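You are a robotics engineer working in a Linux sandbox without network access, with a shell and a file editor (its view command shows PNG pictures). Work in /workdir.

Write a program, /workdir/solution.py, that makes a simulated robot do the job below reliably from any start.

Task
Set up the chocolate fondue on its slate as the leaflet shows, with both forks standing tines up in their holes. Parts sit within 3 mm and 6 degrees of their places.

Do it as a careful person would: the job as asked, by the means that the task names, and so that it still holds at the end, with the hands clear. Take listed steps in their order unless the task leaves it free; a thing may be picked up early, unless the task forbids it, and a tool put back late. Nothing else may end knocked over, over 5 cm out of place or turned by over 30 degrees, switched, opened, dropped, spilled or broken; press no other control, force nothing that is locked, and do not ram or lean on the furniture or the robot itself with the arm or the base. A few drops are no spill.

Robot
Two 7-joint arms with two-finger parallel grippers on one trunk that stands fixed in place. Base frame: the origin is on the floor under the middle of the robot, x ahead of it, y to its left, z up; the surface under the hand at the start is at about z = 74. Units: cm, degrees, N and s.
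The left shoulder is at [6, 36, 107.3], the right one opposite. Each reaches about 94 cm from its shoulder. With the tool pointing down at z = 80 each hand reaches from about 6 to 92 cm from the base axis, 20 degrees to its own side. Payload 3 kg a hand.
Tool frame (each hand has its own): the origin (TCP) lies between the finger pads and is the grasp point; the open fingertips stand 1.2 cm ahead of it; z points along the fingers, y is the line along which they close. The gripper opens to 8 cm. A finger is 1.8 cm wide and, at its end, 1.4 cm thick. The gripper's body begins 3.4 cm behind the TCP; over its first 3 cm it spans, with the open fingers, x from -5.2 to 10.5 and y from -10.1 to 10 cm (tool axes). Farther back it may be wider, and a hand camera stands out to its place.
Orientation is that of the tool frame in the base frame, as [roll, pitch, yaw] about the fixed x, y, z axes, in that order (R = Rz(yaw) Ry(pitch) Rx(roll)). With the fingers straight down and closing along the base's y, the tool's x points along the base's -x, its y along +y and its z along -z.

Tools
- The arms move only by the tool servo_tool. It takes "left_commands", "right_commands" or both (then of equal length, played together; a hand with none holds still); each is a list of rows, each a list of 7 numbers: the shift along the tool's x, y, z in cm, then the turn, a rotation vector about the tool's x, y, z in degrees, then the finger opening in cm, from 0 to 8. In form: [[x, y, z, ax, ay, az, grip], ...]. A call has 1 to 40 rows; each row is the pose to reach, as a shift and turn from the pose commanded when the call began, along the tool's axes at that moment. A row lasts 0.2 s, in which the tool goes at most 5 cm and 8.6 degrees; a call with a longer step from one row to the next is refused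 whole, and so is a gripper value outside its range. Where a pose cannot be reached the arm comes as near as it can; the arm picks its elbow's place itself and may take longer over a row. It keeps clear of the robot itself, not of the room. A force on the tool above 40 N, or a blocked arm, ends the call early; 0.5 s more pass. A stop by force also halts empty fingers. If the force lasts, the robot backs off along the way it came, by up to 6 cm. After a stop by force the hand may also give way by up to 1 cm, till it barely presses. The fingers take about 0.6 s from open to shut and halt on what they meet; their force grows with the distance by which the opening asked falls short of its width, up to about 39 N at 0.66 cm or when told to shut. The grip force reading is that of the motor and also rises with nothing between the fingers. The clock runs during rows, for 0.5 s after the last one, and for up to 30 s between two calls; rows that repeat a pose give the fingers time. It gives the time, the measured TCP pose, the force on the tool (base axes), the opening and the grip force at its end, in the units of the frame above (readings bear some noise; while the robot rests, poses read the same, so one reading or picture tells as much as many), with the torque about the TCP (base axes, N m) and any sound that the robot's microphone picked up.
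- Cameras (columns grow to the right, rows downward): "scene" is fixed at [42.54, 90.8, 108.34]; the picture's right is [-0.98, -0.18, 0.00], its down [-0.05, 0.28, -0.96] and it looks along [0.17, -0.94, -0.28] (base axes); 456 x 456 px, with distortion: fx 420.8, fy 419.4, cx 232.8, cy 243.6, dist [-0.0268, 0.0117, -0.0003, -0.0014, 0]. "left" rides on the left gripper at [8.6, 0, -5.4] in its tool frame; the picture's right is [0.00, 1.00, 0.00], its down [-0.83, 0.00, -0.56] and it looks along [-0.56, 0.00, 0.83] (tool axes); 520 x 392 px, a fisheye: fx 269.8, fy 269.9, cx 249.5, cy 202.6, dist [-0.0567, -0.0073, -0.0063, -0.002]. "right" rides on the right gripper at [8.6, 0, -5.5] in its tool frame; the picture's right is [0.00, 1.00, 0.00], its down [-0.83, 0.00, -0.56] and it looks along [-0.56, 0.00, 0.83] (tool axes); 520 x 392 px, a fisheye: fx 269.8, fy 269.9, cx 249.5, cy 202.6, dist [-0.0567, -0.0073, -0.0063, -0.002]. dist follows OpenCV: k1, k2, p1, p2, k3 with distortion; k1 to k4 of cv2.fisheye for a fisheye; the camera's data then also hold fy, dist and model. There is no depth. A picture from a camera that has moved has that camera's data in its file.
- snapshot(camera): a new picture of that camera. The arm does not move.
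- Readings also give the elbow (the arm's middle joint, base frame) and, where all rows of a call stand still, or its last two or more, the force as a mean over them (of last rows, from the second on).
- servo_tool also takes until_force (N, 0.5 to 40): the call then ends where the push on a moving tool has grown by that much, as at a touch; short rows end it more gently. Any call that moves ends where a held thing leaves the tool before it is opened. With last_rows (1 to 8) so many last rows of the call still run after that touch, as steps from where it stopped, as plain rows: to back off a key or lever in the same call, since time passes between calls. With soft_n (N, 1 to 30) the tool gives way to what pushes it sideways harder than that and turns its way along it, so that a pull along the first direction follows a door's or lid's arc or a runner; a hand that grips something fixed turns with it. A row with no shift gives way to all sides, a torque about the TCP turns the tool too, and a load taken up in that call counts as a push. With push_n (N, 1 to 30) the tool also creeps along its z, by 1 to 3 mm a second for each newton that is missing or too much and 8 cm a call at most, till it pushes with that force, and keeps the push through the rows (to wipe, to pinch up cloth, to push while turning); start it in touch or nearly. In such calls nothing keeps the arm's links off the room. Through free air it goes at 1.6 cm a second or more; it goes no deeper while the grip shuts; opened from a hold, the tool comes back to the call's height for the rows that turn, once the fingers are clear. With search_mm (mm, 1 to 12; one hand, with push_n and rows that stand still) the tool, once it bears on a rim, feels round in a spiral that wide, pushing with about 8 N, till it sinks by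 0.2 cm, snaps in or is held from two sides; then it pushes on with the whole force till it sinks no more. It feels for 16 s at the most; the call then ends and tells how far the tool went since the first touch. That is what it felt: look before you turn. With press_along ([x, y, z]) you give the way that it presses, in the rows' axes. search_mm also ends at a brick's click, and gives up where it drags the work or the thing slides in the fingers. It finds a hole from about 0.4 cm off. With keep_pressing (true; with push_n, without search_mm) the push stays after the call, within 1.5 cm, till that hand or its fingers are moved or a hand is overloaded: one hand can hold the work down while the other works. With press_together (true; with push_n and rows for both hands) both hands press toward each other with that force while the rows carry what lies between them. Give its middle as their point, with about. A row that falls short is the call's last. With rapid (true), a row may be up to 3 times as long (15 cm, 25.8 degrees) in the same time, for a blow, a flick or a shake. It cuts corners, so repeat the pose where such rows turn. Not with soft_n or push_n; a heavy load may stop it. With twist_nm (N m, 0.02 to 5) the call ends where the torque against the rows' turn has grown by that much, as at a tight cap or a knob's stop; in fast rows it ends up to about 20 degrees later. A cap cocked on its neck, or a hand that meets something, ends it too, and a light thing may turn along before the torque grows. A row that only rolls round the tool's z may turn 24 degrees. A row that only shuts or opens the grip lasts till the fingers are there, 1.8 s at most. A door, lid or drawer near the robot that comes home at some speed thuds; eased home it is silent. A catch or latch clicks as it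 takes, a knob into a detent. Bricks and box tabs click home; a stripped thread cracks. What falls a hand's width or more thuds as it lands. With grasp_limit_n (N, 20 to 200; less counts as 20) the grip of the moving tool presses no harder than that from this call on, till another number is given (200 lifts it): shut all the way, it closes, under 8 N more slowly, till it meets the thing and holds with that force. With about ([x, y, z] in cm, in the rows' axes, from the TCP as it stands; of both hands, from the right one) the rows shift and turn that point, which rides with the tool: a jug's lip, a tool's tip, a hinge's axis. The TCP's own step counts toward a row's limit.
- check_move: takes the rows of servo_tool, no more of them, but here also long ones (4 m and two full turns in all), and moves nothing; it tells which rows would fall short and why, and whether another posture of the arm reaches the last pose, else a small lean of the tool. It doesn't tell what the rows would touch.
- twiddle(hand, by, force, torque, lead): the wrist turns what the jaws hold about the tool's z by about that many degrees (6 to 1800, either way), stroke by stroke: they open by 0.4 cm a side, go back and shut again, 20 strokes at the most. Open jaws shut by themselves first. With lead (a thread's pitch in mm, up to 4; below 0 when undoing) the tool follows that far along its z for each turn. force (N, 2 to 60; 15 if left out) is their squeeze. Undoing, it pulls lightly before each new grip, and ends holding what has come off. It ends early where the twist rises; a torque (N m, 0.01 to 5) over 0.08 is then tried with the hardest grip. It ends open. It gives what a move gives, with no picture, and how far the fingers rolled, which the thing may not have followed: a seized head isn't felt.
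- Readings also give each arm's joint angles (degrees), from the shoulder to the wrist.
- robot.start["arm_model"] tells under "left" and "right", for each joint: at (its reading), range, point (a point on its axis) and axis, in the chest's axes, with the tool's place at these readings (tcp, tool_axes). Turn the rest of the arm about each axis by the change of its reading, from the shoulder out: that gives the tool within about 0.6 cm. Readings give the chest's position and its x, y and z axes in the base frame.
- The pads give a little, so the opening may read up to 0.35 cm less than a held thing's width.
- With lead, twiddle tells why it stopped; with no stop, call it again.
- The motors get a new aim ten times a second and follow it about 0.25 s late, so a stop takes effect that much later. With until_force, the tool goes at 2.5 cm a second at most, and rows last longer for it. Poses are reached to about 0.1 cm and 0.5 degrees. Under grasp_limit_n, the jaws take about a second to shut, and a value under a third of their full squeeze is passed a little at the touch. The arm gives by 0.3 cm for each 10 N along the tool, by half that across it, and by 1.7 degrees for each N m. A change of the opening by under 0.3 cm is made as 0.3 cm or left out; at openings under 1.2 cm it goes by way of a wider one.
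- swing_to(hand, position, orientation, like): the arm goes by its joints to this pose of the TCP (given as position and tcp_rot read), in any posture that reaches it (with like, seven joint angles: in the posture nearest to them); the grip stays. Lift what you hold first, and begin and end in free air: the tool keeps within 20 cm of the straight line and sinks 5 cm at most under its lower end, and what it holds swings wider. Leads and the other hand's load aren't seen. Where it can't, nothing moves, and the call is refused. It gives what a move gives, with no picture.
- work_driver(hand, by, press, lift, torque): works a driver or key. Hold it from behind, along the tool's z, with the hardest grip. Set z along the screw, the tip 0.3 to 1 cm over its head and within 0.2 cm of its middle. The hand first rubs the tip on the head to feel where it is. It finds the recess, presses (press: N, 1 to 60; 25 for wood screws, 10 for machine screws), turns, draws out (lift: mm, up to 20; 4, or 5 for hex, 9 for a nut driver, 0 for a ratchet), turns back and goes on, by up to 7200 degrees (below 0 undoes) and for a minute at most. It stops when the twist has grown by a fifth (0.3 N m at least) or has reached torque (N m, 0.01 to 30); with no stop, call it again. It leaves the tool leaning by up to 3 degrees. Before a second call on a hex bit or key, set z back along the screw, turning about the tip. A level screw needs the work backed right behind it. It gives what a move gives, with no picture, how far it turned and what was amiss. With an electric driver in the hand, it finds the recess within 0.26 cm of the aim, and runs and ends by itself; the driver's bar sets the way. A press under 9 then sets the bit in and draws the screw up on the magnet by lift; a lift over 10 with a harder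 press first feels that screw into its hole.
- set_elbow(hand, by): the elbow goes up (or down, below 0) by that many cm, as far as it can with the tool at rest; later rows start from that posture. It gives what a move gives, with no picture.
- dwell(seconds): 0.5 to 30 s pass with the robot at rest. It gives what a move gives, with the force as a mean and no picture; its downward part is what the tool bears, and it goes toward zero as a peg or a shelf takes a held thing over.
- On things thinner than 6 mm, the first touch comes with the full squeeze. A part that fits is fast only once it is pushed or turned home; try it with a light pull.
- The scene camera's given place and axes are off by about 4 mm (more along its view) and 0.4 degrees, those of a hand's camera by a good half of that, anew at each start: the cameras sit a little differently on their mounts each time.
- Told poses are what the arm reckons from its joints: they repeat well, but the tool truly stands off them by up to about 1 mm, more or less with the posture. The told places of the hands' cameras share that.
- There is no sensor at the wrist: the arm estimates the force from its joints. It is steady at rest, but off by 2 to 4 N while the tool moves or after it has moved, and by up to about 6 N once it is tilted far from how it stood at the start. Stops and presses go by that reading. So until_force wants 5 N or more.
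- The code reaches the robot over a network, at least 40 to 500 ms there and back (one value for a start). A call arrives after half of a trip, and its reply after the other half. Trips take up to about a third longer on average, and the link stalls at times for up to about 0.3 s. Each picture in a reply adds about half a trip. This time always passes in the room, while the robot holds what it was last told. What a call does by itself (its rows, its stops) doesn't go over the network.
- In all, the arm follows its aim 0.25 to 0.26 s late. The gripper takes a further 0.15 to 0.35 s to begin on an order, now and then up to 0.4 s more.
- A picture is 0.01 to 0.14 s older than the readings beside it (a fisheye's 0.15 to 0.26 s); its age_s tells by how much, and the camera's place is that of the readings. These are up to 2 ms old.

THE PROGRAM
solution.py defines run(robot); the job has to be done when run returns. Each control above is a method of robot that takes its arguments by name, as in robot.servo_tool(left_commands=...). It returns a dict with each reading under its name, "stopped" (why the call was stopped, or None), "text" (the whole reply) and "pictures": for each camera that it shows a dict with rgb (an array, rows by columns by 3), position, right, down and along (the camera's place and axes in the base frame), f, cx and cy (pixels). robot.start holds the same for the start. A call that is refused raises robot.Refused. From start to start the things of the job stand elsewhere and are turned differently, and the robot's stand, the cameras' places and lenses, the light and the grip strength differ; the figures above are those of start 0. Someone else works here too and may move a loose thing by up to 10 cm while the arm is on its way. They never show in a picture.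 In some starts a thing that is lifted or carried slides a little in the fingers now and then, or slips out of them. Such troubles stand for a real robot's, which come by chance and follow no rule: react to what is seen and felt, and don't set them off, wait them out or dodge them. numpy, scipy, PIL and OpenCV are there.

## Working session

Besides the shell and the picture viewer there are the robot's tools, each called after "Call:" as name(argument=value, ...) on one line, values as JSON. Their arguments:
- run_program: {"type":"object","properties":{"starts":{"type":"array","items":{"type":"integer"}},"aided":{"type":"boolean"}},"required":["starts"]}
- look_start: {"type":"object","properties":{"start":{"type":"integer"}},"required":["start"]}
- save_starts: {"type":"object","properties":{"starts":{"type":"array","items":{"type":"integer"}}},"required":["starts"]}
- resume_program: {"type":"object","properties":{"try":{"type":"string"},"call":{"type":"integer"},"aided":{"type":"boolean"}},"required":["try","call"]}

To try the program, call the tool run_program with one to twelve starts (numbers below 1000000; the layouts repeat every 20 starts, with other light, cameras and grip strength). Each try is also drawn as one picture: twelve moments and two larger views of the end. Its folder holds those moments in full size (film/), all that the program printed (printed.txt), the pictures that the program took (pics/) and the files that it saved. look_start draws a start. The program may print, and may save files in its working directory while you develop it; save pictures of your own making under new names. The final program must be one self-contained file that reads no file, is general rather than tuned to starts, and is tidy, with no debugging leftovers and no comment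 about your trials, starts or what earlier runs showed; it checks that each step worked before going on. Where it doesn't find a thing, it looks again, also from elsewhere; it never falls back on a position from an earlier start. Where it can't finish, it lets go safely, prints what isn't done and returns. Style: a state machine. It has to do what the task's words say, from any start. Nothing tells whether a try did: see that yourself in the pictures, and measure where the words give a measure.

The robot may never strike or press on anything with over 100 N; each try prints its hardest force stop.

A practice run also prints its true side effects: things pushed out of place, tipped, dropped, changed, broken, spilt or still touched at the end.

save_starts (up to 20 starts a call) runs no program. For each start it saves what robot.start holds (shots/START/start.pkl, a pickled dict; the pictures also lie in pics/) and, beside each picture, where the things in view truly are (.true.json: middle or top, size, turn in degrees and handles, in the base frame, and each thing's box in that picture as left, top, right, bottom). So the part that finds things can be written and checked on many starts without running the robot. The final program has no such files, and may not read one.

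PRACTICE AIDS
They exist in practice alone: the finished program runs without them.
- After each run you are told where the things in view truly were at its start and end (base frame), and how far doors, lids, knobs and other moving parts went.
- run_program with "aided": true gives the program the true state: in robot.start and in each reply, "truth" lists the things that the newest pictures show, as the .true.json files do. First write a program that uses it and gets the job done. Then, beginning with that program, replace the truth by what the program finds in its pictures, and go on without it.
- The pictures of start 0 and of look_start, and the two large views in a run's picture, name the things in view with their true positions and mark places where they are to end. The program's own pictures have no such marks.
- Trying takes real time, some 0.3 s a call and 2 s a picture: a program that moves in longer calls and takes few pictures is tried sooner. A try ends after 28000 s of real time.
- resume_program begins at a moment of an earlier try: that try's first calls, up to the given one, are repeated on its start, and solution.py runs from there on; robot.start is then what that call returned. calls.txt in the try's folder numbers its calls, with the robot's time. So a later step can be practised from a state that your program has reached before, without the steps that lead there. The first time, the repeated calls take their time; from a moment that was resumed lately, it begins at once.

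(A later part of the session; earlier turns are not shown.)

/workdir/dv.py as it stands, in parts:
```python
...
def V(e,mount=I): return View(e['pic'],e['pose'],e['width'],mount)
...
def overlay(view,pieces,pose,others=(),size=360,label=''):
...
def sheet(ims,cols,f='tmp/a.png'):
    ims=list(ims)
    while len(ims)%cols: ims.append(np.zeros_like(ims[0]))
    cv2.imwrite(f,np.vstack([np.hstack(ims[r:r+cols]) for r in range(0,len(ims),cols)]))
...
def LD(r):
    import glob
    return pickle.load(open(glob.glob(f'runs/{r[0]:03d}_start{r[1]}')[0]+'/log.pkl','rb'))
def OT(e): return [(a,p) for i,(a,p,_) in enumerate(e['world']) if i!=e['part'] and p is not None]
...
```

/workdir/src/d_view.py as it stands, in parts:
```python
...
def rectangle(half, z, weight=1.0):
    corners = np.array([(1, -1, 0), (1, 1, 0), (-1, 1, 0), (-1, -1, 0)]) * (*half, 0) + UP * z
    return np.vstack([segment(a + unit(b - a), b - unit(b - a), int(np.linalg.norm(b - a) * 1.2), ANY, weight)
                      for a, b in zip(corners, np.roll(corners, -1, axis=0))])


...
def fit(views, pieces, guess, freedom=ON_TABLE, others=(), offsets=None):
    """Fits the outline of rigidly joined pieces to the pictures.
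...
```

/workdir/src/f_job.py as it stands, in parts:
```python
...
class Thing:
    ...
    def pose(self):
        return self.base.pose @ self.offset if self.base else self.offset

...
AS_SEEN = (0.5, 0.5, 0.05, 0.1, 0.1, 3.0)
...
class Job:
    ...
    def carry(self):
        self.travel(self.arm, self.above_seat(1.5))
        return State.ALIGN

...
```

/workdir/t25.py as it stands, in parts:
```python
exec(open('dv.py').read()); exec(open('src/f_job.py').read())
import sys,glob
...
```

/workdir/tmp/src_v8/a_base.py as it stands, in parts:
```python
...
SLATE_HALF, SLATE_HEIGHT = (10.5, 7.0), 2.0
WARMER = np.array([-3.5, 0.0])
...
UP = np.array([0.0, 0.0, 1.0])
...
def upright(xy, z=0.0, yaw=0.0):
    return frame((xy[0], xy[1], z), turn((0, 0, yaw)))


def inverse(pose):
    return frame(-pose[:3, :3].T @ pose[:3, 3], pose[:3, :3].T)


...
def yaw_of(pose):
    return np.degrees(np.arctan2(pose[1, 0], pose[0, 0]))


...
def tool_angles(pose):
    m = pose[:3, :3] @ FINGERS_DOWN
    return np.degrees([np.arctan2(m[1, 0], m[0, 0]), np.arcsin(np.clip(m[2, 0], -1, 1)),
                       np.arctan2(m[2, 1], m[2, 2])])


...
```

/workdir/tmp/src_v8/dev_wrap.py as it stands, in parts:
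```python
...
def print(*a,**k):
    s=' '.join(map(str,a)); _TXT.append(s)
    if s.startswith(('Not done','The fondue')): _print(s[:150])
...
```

```bash
cd /workdir && sed -n 1,48p runs/009_start110/dev.txt | cut -c1-170; sed -n 15,32p runs/009_start110/calls.txt | cut -c1-220
```

```text
look_around  t0.0
    [0] find slate m1.66 0.81/222 [71.66  0.88 74.  ] 179
    [0] find holder m1.44 0.80/325 [ 75.77 -14.37  74.  ] -87
    [0] find pot m1.10 0.61/136 [74.78 16.41 74.  ] -93
    [0] find ring m1.46 0.62/171 [53.87 18.22 74.  ] -21
    [0] find candle m1.97 0.99/53 [54.16  0.78 74.  ] 0
    [1] find slate m1.51 0.67/222 [71.78  0.73 74.  ] 179
    [1] find holder m1.61 0.82/324 [ 75.93 -14.51  74.  ] -87
    [1] find pot m1.05 0.63/136 [74.97 16.13 74.  ] -95
    [1] find ring m1.67 0.76/174 [53.95 18.18 74.  ] -22
    [1] find candle m1.96 0.99/52 [54.23  0.65 74.  ] 0
    cpu 5.0
calibrate  t1.9
    mounts [-0.11 -0.09  0.01 -0.15  0.17  0.12] [ 0.18  0.03  0.28 -0.07  0.08  0.01]
choose  t44.2
    plan left [54.16  0.78 74.  ] [-44.92  -8.     0.  ] [-136.07   -8.      0.  ] 0.7
approach candle t44.2
    [8] relocate candle* s0.99/51 [0.08 0.09 0.   0.   0.   0.12]
    [9] relocate candle* s0.99/51 [ 0.05 -0.01  0.    0.    0.   -0.04]
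    [10] relocate candle* s1.00/51 [ 0.01 -0.01  0.    0.    0.    2.9 ]
grasp candle t61.2
    width 3.65
lift candle t69.9
    [11] measure_hold candle s0.96/41 [-0.03  0.01 -0.01  0.11 -0.17 -0.  ]
    [11] measure_hold candle* s0.96/41 [-0.01  0.01 -0.03  0.12 -0.31  0.  ]
carry candle t71.9
align candle t78.4
    [12] measure_hold candle s0.56/43 [ 0.03 -0.03  0.    0.02 -0.11 -0.  ]
    [12] measure_hold candle* s0.67/40 [ 0.02 -0.03 -1.74  0.03  0.29 -0.  ]
    [12] measure_slate slate s0.81/175 [ 0.01 -0.01 -0.   -0.    0.02  0.01]
    [13] measure_hold candle s0.54/51 [ 0.05 -0.    0.01 -0.18 -0.23  0.  ]
    [13] measure_hold candle* s0.52/50 [ 0.02 -0.    0.1  -0.1   0.07 -0.  ]
    [13] measure_slate slate s0.89/161 [ 0.02  0.   -0.01 -0.    0.02 -0.04]
insert candle t80.6
    lower False [-0.01  0.01  0.87] -> [-0.01  0.04 -0.95] [-1.1, 0.8, -0.4]
    lower False [-0.01  0.04 -0.95] -> [-0.01  0.04 -0.95] [-1.1, 0.8, -0.4]
align candle t93.5
    [14] measure_hold candle s0.56/51 [ 0.02  0.    0.   -0.06 -0.13 -0.  ]
    [14] measure_hold candle* s0.58/51 [-0.    0.    0.05 -0.07 -0.05 -0.  ]
    [14] measure_slate slate s0.89/161 [-0.04  0.01 -0.   -0.    0.02  0.03]
insert candle t93.5
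    lower False [-0.02 -0.    0.86] -> [-0.    0.02 -0.96] [0.0, -0.5, -0.8]
    lower False [-0.    0.02 -0.96] -> [-0.    0.02 -0.96] [0.0, -0.5, -0.8]
align candle t100.8
    [15] measure_hold candle s0.55/51 [-0.   -0.   -0.   -0.1   0.26  0.  ]
    [15] measure_hold candle* s0.55/51 [ 0.01 -0.01 -0.03 -0.13  0.15  0.  ]
    [15] measure_slate slate s0.89/162 [ 0.   -0.   -0.   -0.    0.02 -0.01]
insert candle t100.8
15 39.3 s servo_tool
16 39.6 s snapshot
17 44.2 s servo_tool
18 44.6 s snapshot
19 49.4 s servo_tool
20 49.7 s snapshot
21 58.1 s servo_tool
22 58.4 s snapshot
23 61.2 s servo_tool
24 61.5 s snapshot
25 63.1 s servo_tool
26 64.4 s servo_tool
27 65.8 s servo_tool
28 67.3 s servo_tool
29 69.9 s servo_tool
30 71.9 s servo_tool
31 72.2 s snapshot
32 78.4 s servo_tool
```

View /workdir/runs/009_start110/film.png

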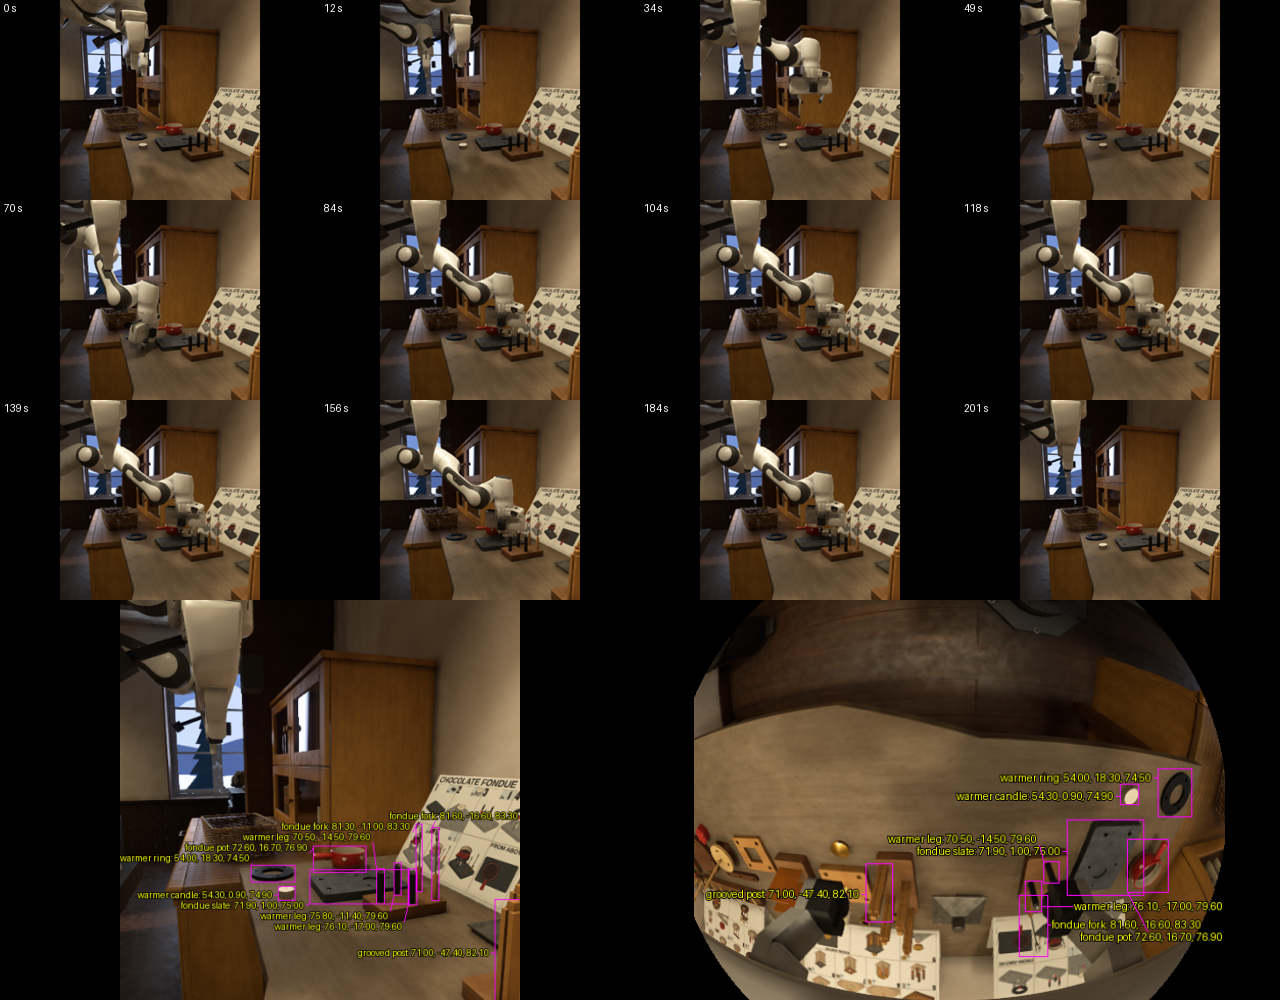

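```bash
cd /workdir && cat > ov.py <<'E'
exec(open('dv.py').read()); exec(open('src/f_job.py').read())
import sys
ims=[]
for a in sys.argv[1:]:
    r,s,k,*m=a.split(':'); e=LD((int(r),int(s)))[int(k)]; v=V(e,I if e['mount'] is None else e['mount'])
    if m and m[0]=='raw':
        im=(255*(e['pic']['rgb']/255)**.6).astype(np.uint8)[::-1,::-1,::-1]; im=cv2.resize(im,(520,392)); im=np.vstack([im,np.zeros((128,520,3),np.uint8)]); cv2.putText(im,a+' '+e['tag'],(3,410),0,.5,(255,255,0),1); ims.append(im); continue
    P=e['world'][e['part']][1]; ims.append(overlay(v,[(e['kind'],I)],P,OT(e),520,a+' '+e['tag']))
sheet(ims,3)
E
python ov.py 9:110:12 9:112:19:raw 9:112:20:raw 9:112:21:raw 9:117:43 9:117:45; grep -n -A14 "^lift ring" runs/009_start113/dev.txt | cut -c1-150 | head -40
```

```text
129:lift ring t239.6
130-    [40] measure_hold ring s0.92/119 [-0.07  0.03 -0.    0.05 -0.11 -0.61]
131-    [40] measure_hold ring* s0.92/119 [-0.07  0.03 -0.    0.05 -0.11 -0.62]
132-carry ring t241.5
133-    STOP stopped in row 5 (left hand): the held thing left the tool; the commanded pose is now the measured one
134-    SETBACK stopped in row 5 (left hand): the held thing left the tool; the commanded pose is now the measured one
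135-recover ring t243.2
136-look_around ring t247.2
137-    [42] find ring m1.51 0.66/172 [52.51 35.97 74.  ] 21
138-    [43] find ring m1.57 0.74/173 [52.41 36.07 74.  ] 22
139-calibrate ring t250.3
140-    mounts [ 0.08  0.03 -0.01 -0.2   0.04  0.05] [-0.18 -0.06  0.16  0.05 -0.01  0.02]
141-choose ring t250.3
142-    plan left [52.41 36.07 74.  ] [-28.07  -8.     0.  ] [-75.15  -8.     0.  ] 1.7
143-sight ring t250.3
--
151:lift ring t284.2
152-    [48] measure_hold ring s0.92/118 [-0.01  0.07 -0.03  0.16 -0.16 -0.75]
153-    [48] measure_hold ring* s0.92/118 [-0.01  0.07 -0.03  0.15 -0.16 -0.75]
154-carry ring t286.1
155-align ring t291.6
156-    [49] measure_hold ring s0.85/118 [-0.08  0.13 -0.02  0.21 -0.27 -0.47]
157-    [49] measure_hold ring* s0.84/118 [-0.08  0.12 -0.02  0.22 -0.29 -0.47]
158-    [49] measure_slate slate s0.90/76 [-0.01  0.01  0.01  0.   -0.    0.03]
159-    [50] measure_hold ring s0.87/119 [-0.06  0.12 -0.06  0.38 -0.05 -0.63]
160-    [50] measure_hold ring* s0.88/119 [-0.06  0.12 -0.06  0.36 -0.08 -0.61]
161-    [50] measure_slate slate s0.88/78 [ 0.   -0.01 -0.01  0.   -0.   -0.06]
162-insert ring t293.5
163-    lower True [-0.1   0.02  1.12] -> [0.02 0.09 0.02] [-1.2, 1.8, -1.4]
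164-release ring t302.8
165-check ring t306.1
```

View /workdir/tmp/a.png

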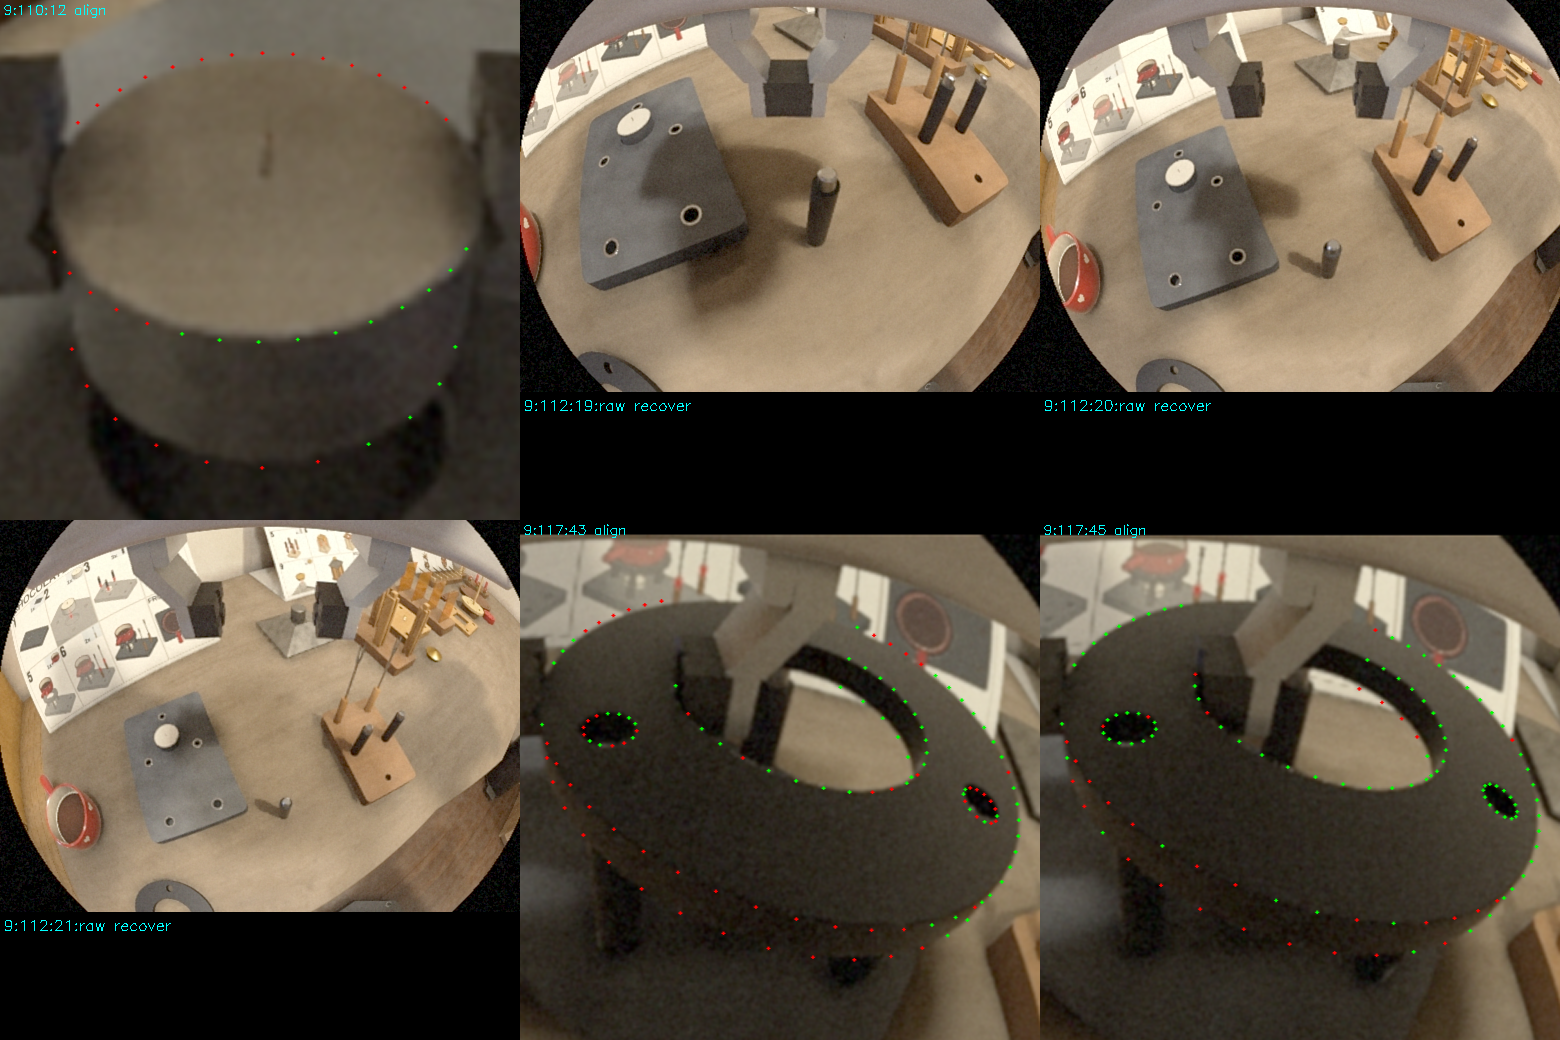

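```bash
cd /workdir && sed -n '/^sight ring/,$p' runs/009_start117/dev.txt | cut -c1-150 | grep -v 'ring\* s.*measure' | head -50; echo ======; sed -n '/^grasp ring/,/^look_around/p' runs/009_start115/dev.txt | cut -c1-150; echo =====; sed -n '/^choose/,+32p' runs/009_start114/dev.txt | head -40 | cut -c1-170; echo ====; sed -n '/^choose leg 3/,/^grasp ring/p' runs/009_start116/dev.txt | tail -32| cut -c1-170
```

```text
sight ring t251.4
    [36] measure_slate slate s0.80/142 [-0.01  0.03 -0.01 -0.   -0.   -0.01]
approach ring t256.3
    [37] relocate ring* s0.65/169 [-0.32 -0.4   0.    0.    0.    4.96]
    [38] relocate ring* s0.58/135 [-0.07 -0.02  0.    0.    0.    0.05]
    [39] relocate ring* s0.63/128 [ 0.01 -0.01  0.    0.    0.   -0.  ]
grasp ring t275.2
    width 2.84
lift ring t283.9
    [40] measure_hold ring s0.73/119 [-0.    0.03 -0.05 -0.05 -0.03 -0.77]
    [40] measure_hold ring* s0.74/119 [-0.    0.03 -0.05 -0.06 -0.03 -0.77]
carry ring t286.0
align ring t293.2
    [41] measure_hold ring s0.78/120 [ 0.04  0.06 -0.08  0.2  -0.09 -0.67]
    [41] measure_hold ring* s0.77/120 [ 0.04  0.06 -0.08  0.19 -0.1  -0.68]
    [41] measure_slate slate s0.71/85 [-0.04  0.05 -0.01 -0.    0.   -0.45]
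    [42] measure_hold ring s0.80/120 [ 0.06  0.06 -0.03  0.3  -0.01 -0.66]
    [42] measure_hold ring* s0.79/120 [ 0.06  0.06 -0.03  0.29 -0.02 -0.66]
    [42] measure_slate slate s0.66/83 [-0.01  0.05 -0.01 -0.    0.   -0.54]
    [42] measure_slate slate* s0.66/83 [-0.01  0.05 -0.01 -0.    0.   -0.54]
insert ring t295.7
    lower True [-0.07 -0.02  1.17] -> [-0.01  0.01  0.87] [-1.5, 2.9, -1.2]
    lower True [-0.01  0.01  0.87] -> [ 0.07 -0.04  0.84] [-1.8, 2.2, -4.4]
align ring t310.1
    [43] measure_hold ring s0.74/121 [ 0.09  0.07 -0.03  0.13  1.48 -0.48]
    [43] measure_hold ring* s0.73/121 [ 0.09  0.07 -0.04  0.13  1.47 -0.48]
    [43] measure_slate slate s0.68/81 [-0.03  0.05 -0.01 -0.    0.   -0.11]
    [43] measure_slate slate* s0.68/81 [-0.03  0.05 -0.01 -0.    0.   -0.11]
    [44] measure_hold ring s0.79/121 [ 0.08  0.09 -0.04 -0.03  1.54 -0.62]
    [44] measure_hold ring* s0.80/121 [ 0.08  0.08 -0.04 -0.03  1.53 -0.62]
    [44] measure_slate slate s0.64/80 [-0.04  0.02 -0.01 -0.    0.   -0.21]
    [44] measure_slate slate* s0.64/80 [-0.04  0.02 -0.01 -0.    0.   -0.21]
insert ring t312.4
    lower True [-0.04 -0.01  1.17] -> [-0.02  0.03  0.86] [-0.6, 2.7, -1.5]
    lower True [-0.02  0.03  0.86] -> [ 0.04 -0.04  0.84] [-2.6, 2.6, -3.3]
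align ring t320.8
    [45] measure_hold ring s0.80/121 [ 0.11  0.07 -0.04 -0.05  1.31 -0.75]
    [45] measure_hold ring* s0.79/121 [ 0.11  0.07 -0.04 -0.03  1.31 -0.72]
    [45] measure_slate slate s0.69/74 [ 0.03 -0.01  0.   -0.   -0.   -0.04]
    [45] measure_slate slate* s0.69/74 [ 0.03 -0.01  0.   -0.   -0.   -0.04]
insert ring t320.8
    lower True [ 0.14 -0.07  1.13] -> [ 0.14 -0.03  0.56] [0.0, 3.1, -3.8]
    lower True [ 0.14 -0.03  0.56] -> [ 0.32  0.06 -0.05] [-0.8, 1.4, -1.9]
release ring t334.1
check ring t339.8
    [46] measure_slate slate s0.84/105 [ 0.09 -0.16 -0.   -0.    0.    1.22]
    [46] check ring s0.32/143 [-0.02 -0.02  0.17  0.47 -1.78  1.49]
    SETBACK the ring isn't where it was
recover ring t339.8
look_around ring t344.5
======
grasp ring t288.0
    width 2.83
lift ring t297.2
    [40] measure_hold ring s0.87/121 [ 0.02  0.07  0.03 -0.13 -0.22 -0.33]
    [40] measure_hold ring* s0.87/121 [ 0.02  0.07  0.04 -0.13 -0.21 -0.32]
carry ring t299.3
align ring t305.8
    [41] measure_hold ring s0.24/121 [-0.05  0.02 -0.06  0.22 -0.68 -0.25]
    [41] measure_hold ring* s0.84/125 [ 0.05  0.13 -0.56  1.09  0.76 -0.47]
    [41] measure_slate slate s0.99/78 [ 0.01 -0.01 -0.    0.    0.    0.04]
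    [42] measure_hold ring s0.87/125 [-0.    0.01  0.    0.08  0.28  0.05]
    [42] measure_hold ring* s0.88/125 [-0.    0.02  0.    0.08  0.29  0.05]
    [42] measure_slate slate s1.00/76 [-0.02  0.01 -0.01 -0.    0.   -0.04]
insert ring t308.3
    STOP stopped in row 1 (right hand): the held thing left the tool; the commanded pose is now the measured one
    SETBACK stopped in row 1 (right hand): the held thing left the tool; the commanded pose is now the measured one
recover ring t311.8
look_around ring t316.8
=====
choose  t41.3
    plan left [ 49.2  -25.37  74.  ] [-60.04   0.     0.  ] [-47.76   0.     0.  ] 0.0
approach candle t41.3
    [8] relocate candle* s0.97/52 [0.2  0.03 0.   0.   0.   0.05]
    SETBACK stopped in row 5 (left hand): the force on the tool changed by as much as was asked (hand on the other arm); the commanded pose now lies on the row's line, as
recover candle t52.5
choose candle t55.2
    plan left [ 49.41 -25.34  74.  ] [-59.98   0.     0.  ] [-47.76   0.     0.  ] 0.0
approach candle t55.2
    [9] relocate candle* s0.95/51 [ 0.03  0.03  0.    0.    0.   -1.44]
    [10] relocate candle* s0.14/52 [-0.42 -0.97  0.    0.    0.   -3.  ]
    [10] find candle m0.00
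    SETBACK the candle isn't where it was
recover candle t65.0
look_around candle t68.6
    [11] find candle m1.87 0.95/53 [ 46.29 -30.65  74.  ] 0
    [12] find candle m1.92 0.97/53 [ 46.15 -30.73  74.  ] 0
calibrate candle t74.7
    mounts [ 0.2   0.02 -0.16 -0.07  0.35  0.11] [ 0.04  0.12  0.15 -0.   -0.03 -0.04]
choose candle t74.7
    plan left [ 46.15 -30.73  74.  ] [-75.05   8.     0.  ] [-47.76   8.     0.  ] 0.3
approach candle t74.7
    SETBACK the arm falls short of its aim
recover candle t86.8
choose candle t89.3
    plan left [ 46.15 -30.73  74.  ] [-75.05   8.     0.  ] [-47.76   8.     0.  ] 0.3
approach candle t89.3
    SETBACK the arm falls short of its aim
recover candle t91.9
choose candle t94.3
    plan left [ 46.15 -30.73  74.  ] [-75.05   8.     0.  ] [-47.76   8.     0.  ] 0.3
approach candle t94.3
    SETBACK the arm falls short of its aim
choose candle t99.3
    plan left [ 46.15 -30.73  74.  ] [-75.05   8.     0.  ] [-47.76   8.     0.  ] 0.3
approach candle t99.3
    SETBACK the arm falls short of its aim
recover candle t101.9
choose candle t104.3
    plan left [ 46.15 -30.73  74.  ] [-75.05   8.     0.  ] [-47.76   8.     0.  ] 0.3
====
choose leg 3 t210.8
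    plan right [54.94 24.89 74.  ] [71.93  0.    0.  ] [80.49  0.    0.  ] 0.8
sight ring t29.6
    [36] measure_slate slate s0.74/106 [ 0.08 -0.11 -0.01 -0.01 -0.   -0.02]
approach ring t220.9
    SETBACK the arm falls short of its aim
recover ring t227.9
choose ring t230.7
    plan right [54.94 24.89 74.  ] [71.93  0.    0.  ] [80.47  0.    0.  ] 0.1
sight ring t230.7
    [37] measure_slate slate s0.95/91 [-0.    0.    0.01 -0.   -0.   -0.  ]
approach ring t234.5
    SETBACK the arm falls short of its aim
recover ring t240.8
choose ring t243.6
    plan right [54.94 24.89 74.  ] [71.93  0.    0.  ] [80.47  0.    0.  ] 0.1
sight ring t243.6
    [38] measure_slate slate s0.94/92 [-0.02 -0.01  0.   -0.   -0.   -0.04]
approach ring t247.4
    [39] relocate ring* s0.73/169 [-0.15 -0.34  0.    0.    0.   -0.86]
    [40] relocate ring* s0.84/141 [0.03 0.01 0.   0.   0.   0.33]
    [41] relocate ring* s0.73/132 [ 0.03  0.02  0.    0.    0.   -0.64]
grasp ring t266.3
```

```bash
cd /workdir && grep -n -i "hand on\|other arm\|short" runs/009_start114/calls.txt runs/009_start116/calls.txt | head; sed -n 20,26p runs/009_start114/calls.txt; cat > t26.py <<'E'
exec(open('dv.py').read())
def TT(e): t=e['truth']; return (t['things'] if isinstance(t,dict) else t) or []
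L=LD((9,117))
for k in (35,36,39,40,41,42,43,44,45,46):
    e=L[k]; print(k,e['tag'],'slate est',e['world'][0][1][:2,3],round(yaw_of(e['world'][0][1]),2),'ring est',e['world'][3][1][:3,3],round(yaw_of(e['world'][3][1]),1),[(t['name'][-5:],t['centre'],t['yaw'],t['tilt']) for t in TT(e) if t['name'].split()[-1] in('ring','slate','leg')], tool_angles(e['pose']))
E
python t26.py
```

```text
20 49.1 s servo_tool
21 50.5 s servo_tool
22 50.7 s snapshot
23 52.5 s servo_tool
24 53.8 s servo_tool
25 55.2 s servo_tool
26 56.7 s servo_tool
35 check slate est [71.28 -2.82] 66.64 ring est [53.82 19.11 74.  ] 27.8 [('slate', [71.2, -2.8, 75.0], 67.0, 0), ('r leg', [74.4, -5.5, 79.0], -8.0, 0), ('r leg', [68.0, -10.2, 79.0], -54.0, 0), ('r leg', [67.1, -2.3, 79.0], -38.0, 0), (' ring', [53.6, 18.6, 74.5], -87.0, 0)] [36.9  7.7 -0.4]
36 sight slate est [71.32 -2.77] 66.65 ring est [53.82 19.11 74.  ] 27.8 [('slate', [71.2, -2.8, 75.0], 67.0, 0), ('r leg', [74.4, -5.5, 79.0], -8.0, 0), ('r leg', [68.0, -10.2, 79.0], -54.0, 0), ('r leg', [67.1, -2.3, 79.0], -38.0, 0), (' ring', [53.6, 18.6, 74.5], -87.0, 0)] [16.5  0.   0.2]
39 approach slate est [71.29 -2.77] 66.64 ring est [53.67 18.55 74.  ] 32.8 [('slate', [71.2, -2.8, 75.0], 67.0, 0), ('r leg', [74.4, -5.5, 79.0], -8.0, 0), ('r leg', [68.0, -10.2, 79.0], -54.0, 0), ('r leg', [67.1, -2.3, 79.0], -38.0, 0), (' ring', [53.6, 18.6, 74.5], -87.0, 0)] [102.6   0.1  -0.2]
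40 lift slate est [71.29 -2.77] 66.64 ring est [53.67 18.55 76.6 ] 32.8 [('slate', [71.2, -2.8, 75.0], 67.0, 0), ('r leg', [74.4, -5.5, 79.0], -8.0, 0), ('r leg', [68.0, -10.2, 79.0], -54.0, 0), ('r leg', [67.1, -2.3, 79.0], -38.0, 0), (' ring', [53.5, 18.5, 77.1], -88.0, 0)] [102.9   0.    0. ]
41 align slate est [71.29 -2.77] 66.64 ring est [69.88 -5.99 84.4 ] -53.5 [('slate', [71.2, -2.8, 75.0], 67.0, 0), ('r leg', [74.4, -5.5, 79.0], -8.0, 0), ('r leg', [68.0, -10.2, 79.0], -54.0, 0), ('r leg', [67.1, -2.3, 79.0], -38.0, 0), (' ring', [69.8, -5.9, 84.9], -173.0, 0)] [17.3  0.5 -0. ]
42 align slate est [71.23 -2.78] 66.19 ring est [69.78 -5.97 83.43] -53.9 [('slate', [71.2, -2.8, 75.0], 67.0, 0), ('r leg', [74.4, -5.5, 79.0], -8.0, 0), ('r leg', [68.0, -10.2, 79.0], -54.0, 0), ('r leg', [67.1, -2.3, 79.0], -38.0, 0), (' ring', [69.7, -6.0, 84.0], -174.0, 0)] [16.8  0.5  0.1]
43 align slate est [71.18 -2.77] 65.65 ring est [69.74 -6.01 83.51] -54.4 [('slate', [71.2, -2.8, 75.0], 67.0, 0), ('r leg', [74.4, -5.5, 79.0], -8.0, 0), ('r leg', [68.0, -10.2, 79.0], -54.0, 0), ('r leg', [67.1, -2.3, 79.0], -38.0, 0), (' ring', [69.6, -6.0, 84.1], -174.0, 2)] [16.3  0.3 -0.2]
44 align slate est [71.12 -2.77] 65.54 ring est [69.63 -5.99 83.51] -54.7 [('slate', [71.2, -2.8, 75.0], 67.0, 0), ('r leg', [74.4, -5.5, 79.0], -8.0, 0), ('r leg', [68.0, -10.2, 79.0], -54.0, 0), ('r leg', [67.1, -2.3, 79.0], -38.0, 0), (' ring', [69.5, -6.0, 84.1], -175.0, 0)] [15.8  1.9  0. ]
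45 align slate est [71.08 -2.8 ] 65.33 ring est [69.56 -5.97 83.51] -54.9 [('slate', [71.2, -2.8, 75.0], 67.0, 0), ('r leg', [74.4, -5.5, 79.0], -8.0, 0), ('r leg', [68.0, -10.2, 79.0], -54.0, 0), ('r leg', [67.1, -2.3, 79.0], -38.0, 0), (' ring', [69.5, -6.0, 84.1], -175.0, 0)] [15.8  1.8  0.1]
46 check slate est [71.1  -2.78] 65.29 ring est [69.64 -5.96 82.  ] -54.7 [('slate', [71.2, -2.8, 75.0], 67.0, 0), ('r leg', [74.4, -5.5, 79.0], -8.0, 1), ('r leg', [68.0, -10.3, 79.0], -54.0, 0), ('r leg', [67.1, -2.3, 79.0], -38.0, 1), (' ring', [69.8, -5.9, 82.8], -174.0, 6)] [16.6  1.5  0. ]
```

View /workdir/runs/009_start114/film.png

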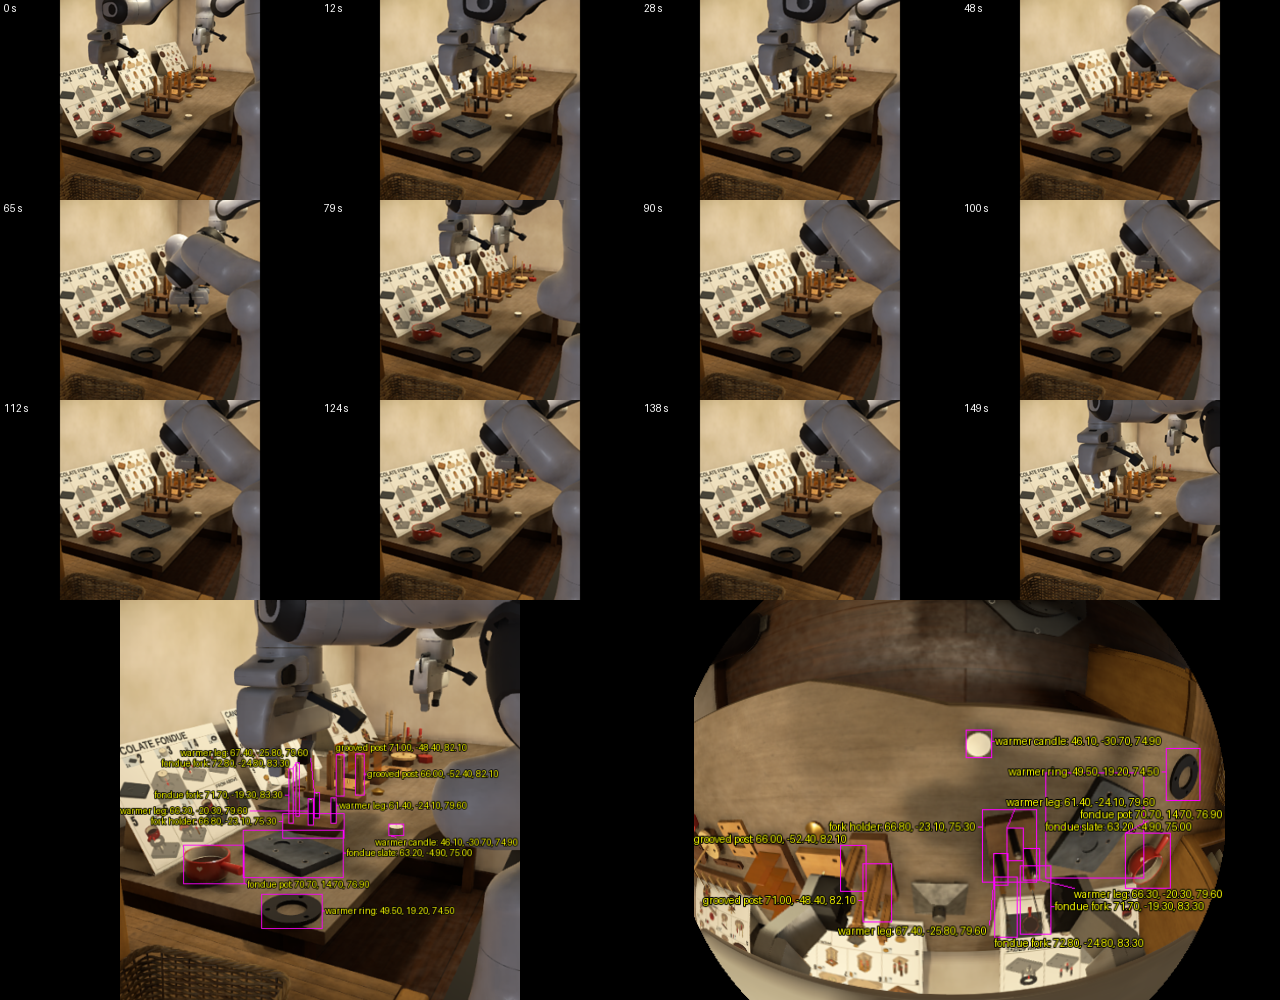

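```bash
cd /workdir && cat > t27.py <<'E'
exec(open('dv.py').read()); exec(open('src/f_job.py').read())
ims=[]
for r,s,k,k0 in ((9,117,36,39),(9,117,42,39),(9,117,46,39)):
    L=LD((r,s)); e=L[k]; v=V(e,e['mount']); S=L[k0]['world'][0][1]; oth=[(a,p) for a,p,_ in e['world'][1:]]
    ims.append(overlay(v,[('slate',I)],S,oth,520,f'{s} {k}'))
sheet(ims,3)
E
python t27.py
```

```text
(no output)
```

View /workdir/tmp/a.png

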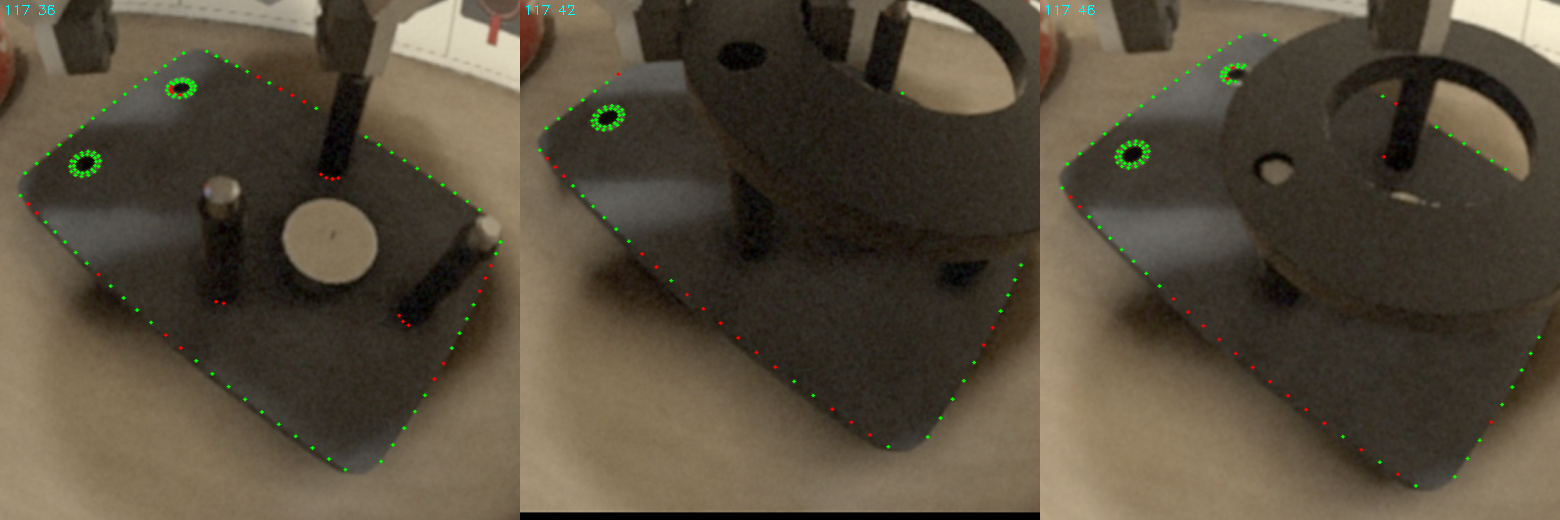

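```bash
cd /workdir && cat > t28.py <<'E'
exec(open('dv.py').read()); exec(open('src/f_job.py').read())
import glob
from collections import defaultdict
D=[]
for r,s in [(9,x) for x in (111,113,115,116,117,118,119,120,122)]+[(8,x) for x in (101,103,105,108)]:
    L=LD((r,s)); last=None
    for k,e in enumerate(L):
        if e['tag'] in('align','sight','check') and not(s==117 and k>42):
            if (e['tag'],e['part'])==last: continue
            last=(e['tag'],e['part']); S=e['world'][0][1]
            riders=[(a,inverse(S)@p) for a,p,b in e['world'] if b=='slate' and a=='leg']
            D.append((s,e['hand'],e['tag']+' '+e['kind'],V(e,e['mount']),S,[(a,p) for a,p,b in e['world'][1:] if p is not None],riders,[(a,p) for a,p,b in e['world'][1:] if p is not None and not(b=='slate' and a=='leg')]))
_o=outline
def ev(name,mode,legs,inset=0.,zb=0.,w=.5):
    global outline
    def o(kind,eye):
        if kind!='slate' or mode=='old': return _o(kind,eye)
        rows=_o(kind,eye); top=rectangle(SLATE_HALF,SLATE_HEIGHT,w); n=len(top); low=rectangle(np.subtract(SLATE_HALF,inset),zb,w)
        out=np.cross(top[:,3:6],UP); near=((eye-top[:,:3])*out).sum(1)>0
        low=top.copy(); low[:,2]=zb; low[:,:3]-=inset*out
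        return np.vstack([top[~near],low[near],rows[n:]])
    outline=o; R=defaultdict(list)
    for s,h,tag,v,S,oth,riders,oth2 in D:
        f=fit([v],[('slate',I)]+(riders if legs else []),S,AS_SEEN,oth2 if legs else oth)
        P=upright(f.pose[:2,3],74,yaw_of(f.pose)); R[s,h].append((tag,*carry(P,(*WARMER,0))[:2],yaw_of(inverse(D[[d[0] for d in D].index(s)][4])@P),f.support))
    E=defaultdict(list)
    for key,rows in R.items():
        a=np.array([r[1:] for r in rows]); m=np.median(a,0)
        if len(a)>3:
            for r,x in zip(rows,a): E[r[0] if r[0][-4:] in('ring',' pot') else 'other'].append((np.hypot(*(x-m)[:2]),abs(x-m)[2],x[3]))
    print(name,' '.join('| %s %.3f/%.2f %.2f/%.2f s%.2f'%(n,np.sqrt(np.mean(np.array(x)[:,0]**2)),np.array(x)[:,0].max(),np.sqrt(np.mean(np.array(x)[:,1]**2)),np.array(x)[:,1].max(),np.array(x)[:,2].min()) for n,x in sorted(E.items()) if 'check' not in n))
ev('old      ','old',0); ev('old+legs ','old',1); ev('sil      ','sil',0); ev('sil+legs ','sil',1); ev('sil in.08','sil',1,.08); ev('sil w.25 ','sil',1,0,0,.25); ev('sil z.15 ','sil',1,0,.15)
E
python t28.py
```

```text
old       | align pot 0.055/0.13 0.06/0.13 s0.68 | align ring 0.040/0.09 0.15/0.45 s0.71 | other 0.032/0.09 0.06/0.26 s0.66 | sight pot 0.044/0.08 0.04/0.09 s0.68 | sight ring 0.041/0.10 0.04/0.08 s0.61
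old+legs  | align pot 0.037/0.09 0.03/0.06 s0.60 | align ring 0.043/0.09 0.10/0.24 s0.63 | other 0.032/0.09 0.06/0.31 s0.66 | sight pot 0.050/0.10 0.07/0.15 s0.65 | sight ring 0.039/0.10 0.05/0.11 s0.67
sil       | align pot 0.044/0.10 0.13/0.41 s0.69 | align ring 0.039/0.07 0.10/0.28 s0.77 | other 0.034/0.10 0.06/0.25 s0.64 | sight pot 0.080/0.15 0.08/0.16 s0.67 | sight ring 0.041/0.09 0.04/0.08 s0.61
sil+legs  | align pot 0.045/0.11 0.11/0.34 s0.61 | align ring 0.045/0.09 0.09/0.21 s0.66 | other 0.033/0.10 0.06/0.27 s0.66 | sight pot 0.052/0.11 0.11/0.21 s0.65 | sight ring 0.040/0.09 0.05/0.08 s0.67
sil in.08 | align pot 0.061/0.15 0.09/0.22 s0.62 | align ring 0.043/0.09 0.11/0.23 s0.63 | other 0.034/0.10 0.06/0.29 s0.66 | sight pot 0.069/0.16 0.09/0.19 s0.60 | sight ring 0.041/0.09 0.06/0.13 s0.67
sil w.25  | align pot 0.045/0.11 0.10/0.27 s0.59 | align ring 0.046/0.10 0.09/0.18 s0.62 | other 0.034/0.11 0.07/0.31 s0.65 | sight pot 0.054/0.11 0.10/0.20 s0.65 | sight ring 0.040/0.09 0.06/0.12 s0.64
sil z.15  | align pot 0.042/0.10 0.11/0.33 s0.62 | align ring 0.044/0.09 0.09/0.22 s0.66 | other 0.033/0.10 0.07/0.29 s0.66 | sight pot 0.052/0.12 0.10/0.21 s0.66 | sight ring 0.042/0.10 0.05/0.12 s0.67
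```

```bash
cd /workdir && python - <<'E'
s=open('t28.py').read()
s=s.replace("        low=top.copy()","        if mode=='amb':\n            d=eye-top[:,:3]; px=540*(d*out).sum(1)/(d*d).sum(1); return np.vstack([top[(px<0)|(px>inset)],rows[n:]])\n        low=top.copy()")
s=s[:s.index("ev('old      '")]+"ev('amb4 legs','amb',1,4); ev('amb7 legs','amb',1,7); ev('amb99legs','amb',1,99); ev('amb5     ','amb',0,5)\n"
open('t28.py','w').write(s)
E
python t28.py; sed -n '/^align fork 1/,/^choose/p' runs/009_start118/dev.txt | cut -c1-150;  sed -n '/^insert fork 1/,/^park/p' runs/009_start120/dev.txt | grep -v "approach\|relocate" | cut -c1-150; sed -n '/^insert fork 2/,/^park/p' runs/009_start111/dev.txt | cut -c1-150
```

```text
amb4 legs | align pot 0.061/0.15 0.09/0.22 s0.62 | align ring 0.044/0.09 0.12/0.23 s0.63 | other 0.032/0.10 0.06/0.29 s0.66 | sight pot 0.070/0.17 0.09/0.19 s0.60 | sight ring 0.043/0.10 0.06/0.16 s0.67
amb7 legs | align pot 0.061/0.15 0.09/0.22 s0.62 | align ring 0.044/0.09 0.11/0.23 s0.63 | other 0.034/0.10 0.07/0.29 s0.66 | sight pot 0.069/0.17 0.09/0.19 s0.60 | sight ring 0.042/0.10 0.05/0.14 s0.67
amb99legs | align pot 0.061/0.15 0.09/0.22 s0.62 | align ring 0.043/0.09 0.11/0.23 s0.63 | other 0.034/0.10 0.06/0.29 s0.66 | sight pot 0.069/0.16 0.09/0.19 s0.60 | sight ring 0.041/0.09 0.06/0.13 s0.67
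amb5      | align pot 0.042/0.09 0.13/0.28 s0.67 | align ring 0.040/0.08 0.12/0.31 s0.72 | other 0.033/0.10 0.06/0.23 s0.69 | sight pot 0.064/0.14 0.08/0.24 s0.66 | sight ring 0.058/0.13 0.05/0.09 s0.61
align fork 1 t354.0
    [55] measure_hold fork s0.91/53 [ 0.01 -0.05 -0.   -0.24 -0.08 -0.  ]
    [55] measure_hold fork* s0.94/53 [ 0.02 -0.05 -0.04 -0.23 -0.11  0.  ]
    [55] measure_slate slate s0.96/86 [ 0.05  0.16 -0.01  0.    0.01 -0.15]
    [56] measure_hold fork s0.76/53 [ 0.02 -0.04  0.   -0.22 -0.16  0.  ]
    [56] measure_hold fork* s0.76/53 [ 0.01 -0.04  0.06 -0.23 -0.1   0.  ]
    [56] measure_slate slate s0.97/84 [-0. -0. -0.  0.  0.  0.]
insert fork 1 t356.3
    lower True [0.09 0.05 1.68] -> [0.14 0.06 1.41] [0.8, 2.2, 1.8]
    lower False [0.14 0.06 1.41] -> [ 0.32 -0.   -0.22] [-1.0, 1.4, 12.2]
align fork 1 t371.9
    [57] measure_hold fork s0.82/53 [ 0.04 -0.07  0.   -0.35 -0.17 -0.  ]
    [57] measure_hold fork* s0.87/53 [ 0.04 -0.07  0.07 -0.35 -0.14 -0.  ]
    [57] measure_slate slate s0.97/85 [ 0.01 -0.03 -0.01  0.    0.    0.1 ]
insert fork 1 t371.9
    lower True [-0.11  0.01  1.61] -> [ 0.   -0.01 -0.25] [-0.1, -0.6, 0.3]
release fork 1 t383.5
check fork 1 t387.3
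    [58] measure_slate slate s0.98/84 [-0.03  0.03 -0.    0.    0.   -0.03]
    [58] check fork s0.96/42 [ 0.02 -0.01 -0.05  0.1   0.36  0.  ]
    truth [([69.0, 3.7, 82.7], -137.0, 0, [74.6, 90.8])] [69.04  3.6  74.6 ]
choose fork 1 t387.3
insert fork 1 t320.2
    lower True [0.05 0.02 1.69] -> [0.01 0.03 1.28] [-0.5, 0.2, 0.9]
    lower False [0.01 0.03 1.28] -> [ 0.15  0.04 -0.01] [-2.4, 0.4, 14.7]
align fork 1 t333.5
    [57] measure_hold fork s0.90/55 [-0.02  0.03 -0.   -0.13  0.01 -0.  ]
    [57] measure_hold fork* s0.76/44 [-0.    0.02 -0.78 -0.08  0.03 -0.  ]
    [57] measure_slate slate s0.86/80 [-0.03 -0.02  0.   -0.   -0.    0.24]
insert fork 1 t333.5
    lower True [ 0.02 -0.02  1.67] -> [ 0.05  0.01 -0.01] [0.5, -0.4, 1.1]
release fork 1 t339.2
check fork 1 t342.6
    [58] measure_slate slate s0.78/74 [ 0.01 -0.01  0.01 -0.   -0.01  0.08]
    [58] check fork s0.92/42 [-0.05 -0.04 -0.03 -0.12 -0.49  0.  ]
    truth [([78.1, 7.9, 82.7], -33.0, 0, [74.6, 90.8])] [78.13  7.8  74.6 ]
choose fork 1 t342.6
    plan left [66.31 -5.92 75.2 ] [-75.55   0.     0.  ] [-32.6   0.    0. ] 0.0
grasp fork 2 t349.7
    width 0.2
lift fork 2 t356.1
    [61] measure_hold fork s0.82/53 [-0.02  0.07 -0.    0.09  0.11 -0.  ]
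    [61] measure_hold fork* s0.77/54 [ 0.02  0.06 -0.24  0.11 -0.08  0.  ]
carry fork 2 t357.9
align fork 2 t362.1
    [62] measure_hold fork s0.99/53 [ 0.02  0.02  0.   -0.06 -0.1   0.  ]
    [62] measure_hold fork* s0.99/53 [ 0.01  0.02  0.01 -0.06 -0.09 -0.  ]
    [62] measure_slate slate s0.90/72 [ 0.03 -0.02  0.01  0.   -0.    0.1 ]
    [63] measure_hold fork s0.79/53 [-0.03  0.04 -0.    0.    0.23  0.  ]
    [63] measure_hold fork* s0.84/55 [-0.01  0.04 -0.59 -0.06  0.04  0.  ]
    [63] measure_slate slate s0.90/63 [ 0.01  0.01  0.01  0.   -0.   -0.06]
insert fork 2 t365.1
    lower True [0.07 0.05 1.63] -> [0.08 0.02 1.4 ] [0.4, -1.6, -0.1]
    lower True [0.08 0.02 1.4 ] -> [0.14 0.04 1.36] [0.8, 0.1, 0.3]
align fork 2 t376.4
    [64] measure_hold fork s0.86/53 [-0.03  0.02 -0.   -0.    0.1  -0.  ]
    [64] measure_hold fork* s0.85/53 [ 0.03  0.01 -0.17  0.01 -0.04 -0.  ]
    [64] measure_slate slate s0.89/66 [-0.01  0.02  0.01  0.   -0.   -0.06]
insert fork 2 t376.4
    lower True [0.06 0.07 1.7 ] -> [0.03 0.07 0.01] [0.2, -0.9, 1.3]
release fork 2 t385.7
check fork 2 t389.0
    [65] measure_slate slate s0.84/68 [-0.03  0.    0.    0.   -0.   -0.04]
    [65] check fork s0.93/42 [ 0.   -0.02 -0.   -0.29 -0.09 -0.  ]
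    truth [([74.4, 2.0, 82.7], -32.0, 0, [74.6, 90.8])] [74.36  1.9  74.6 ]
choose fork 2 t389.0
park  t389.0
insert fork 2 t384.3
    lower True [-0.01  0.06  1.56] -> [ 0.04  0.02 -0.54] [-0.9, -0.2, 0.7]
release fork 2 t389.5
check fork 2 t392.7
    [64] measure_slate slate s0.94/60 [ 0.02  0.03 -0.   -0.    0.   -0.11]
    [64] check fork s0.94/42 [ 0.01 -0.01  0.03  0.17 -0.18 -0.  ]
    truth [([77.7, -1.9, 82.7], -155.0, 0, [74.6, 90.8])] [77.71 -1.87 74.6 ]
choose fork 2 t392.7
park  t392.7
```

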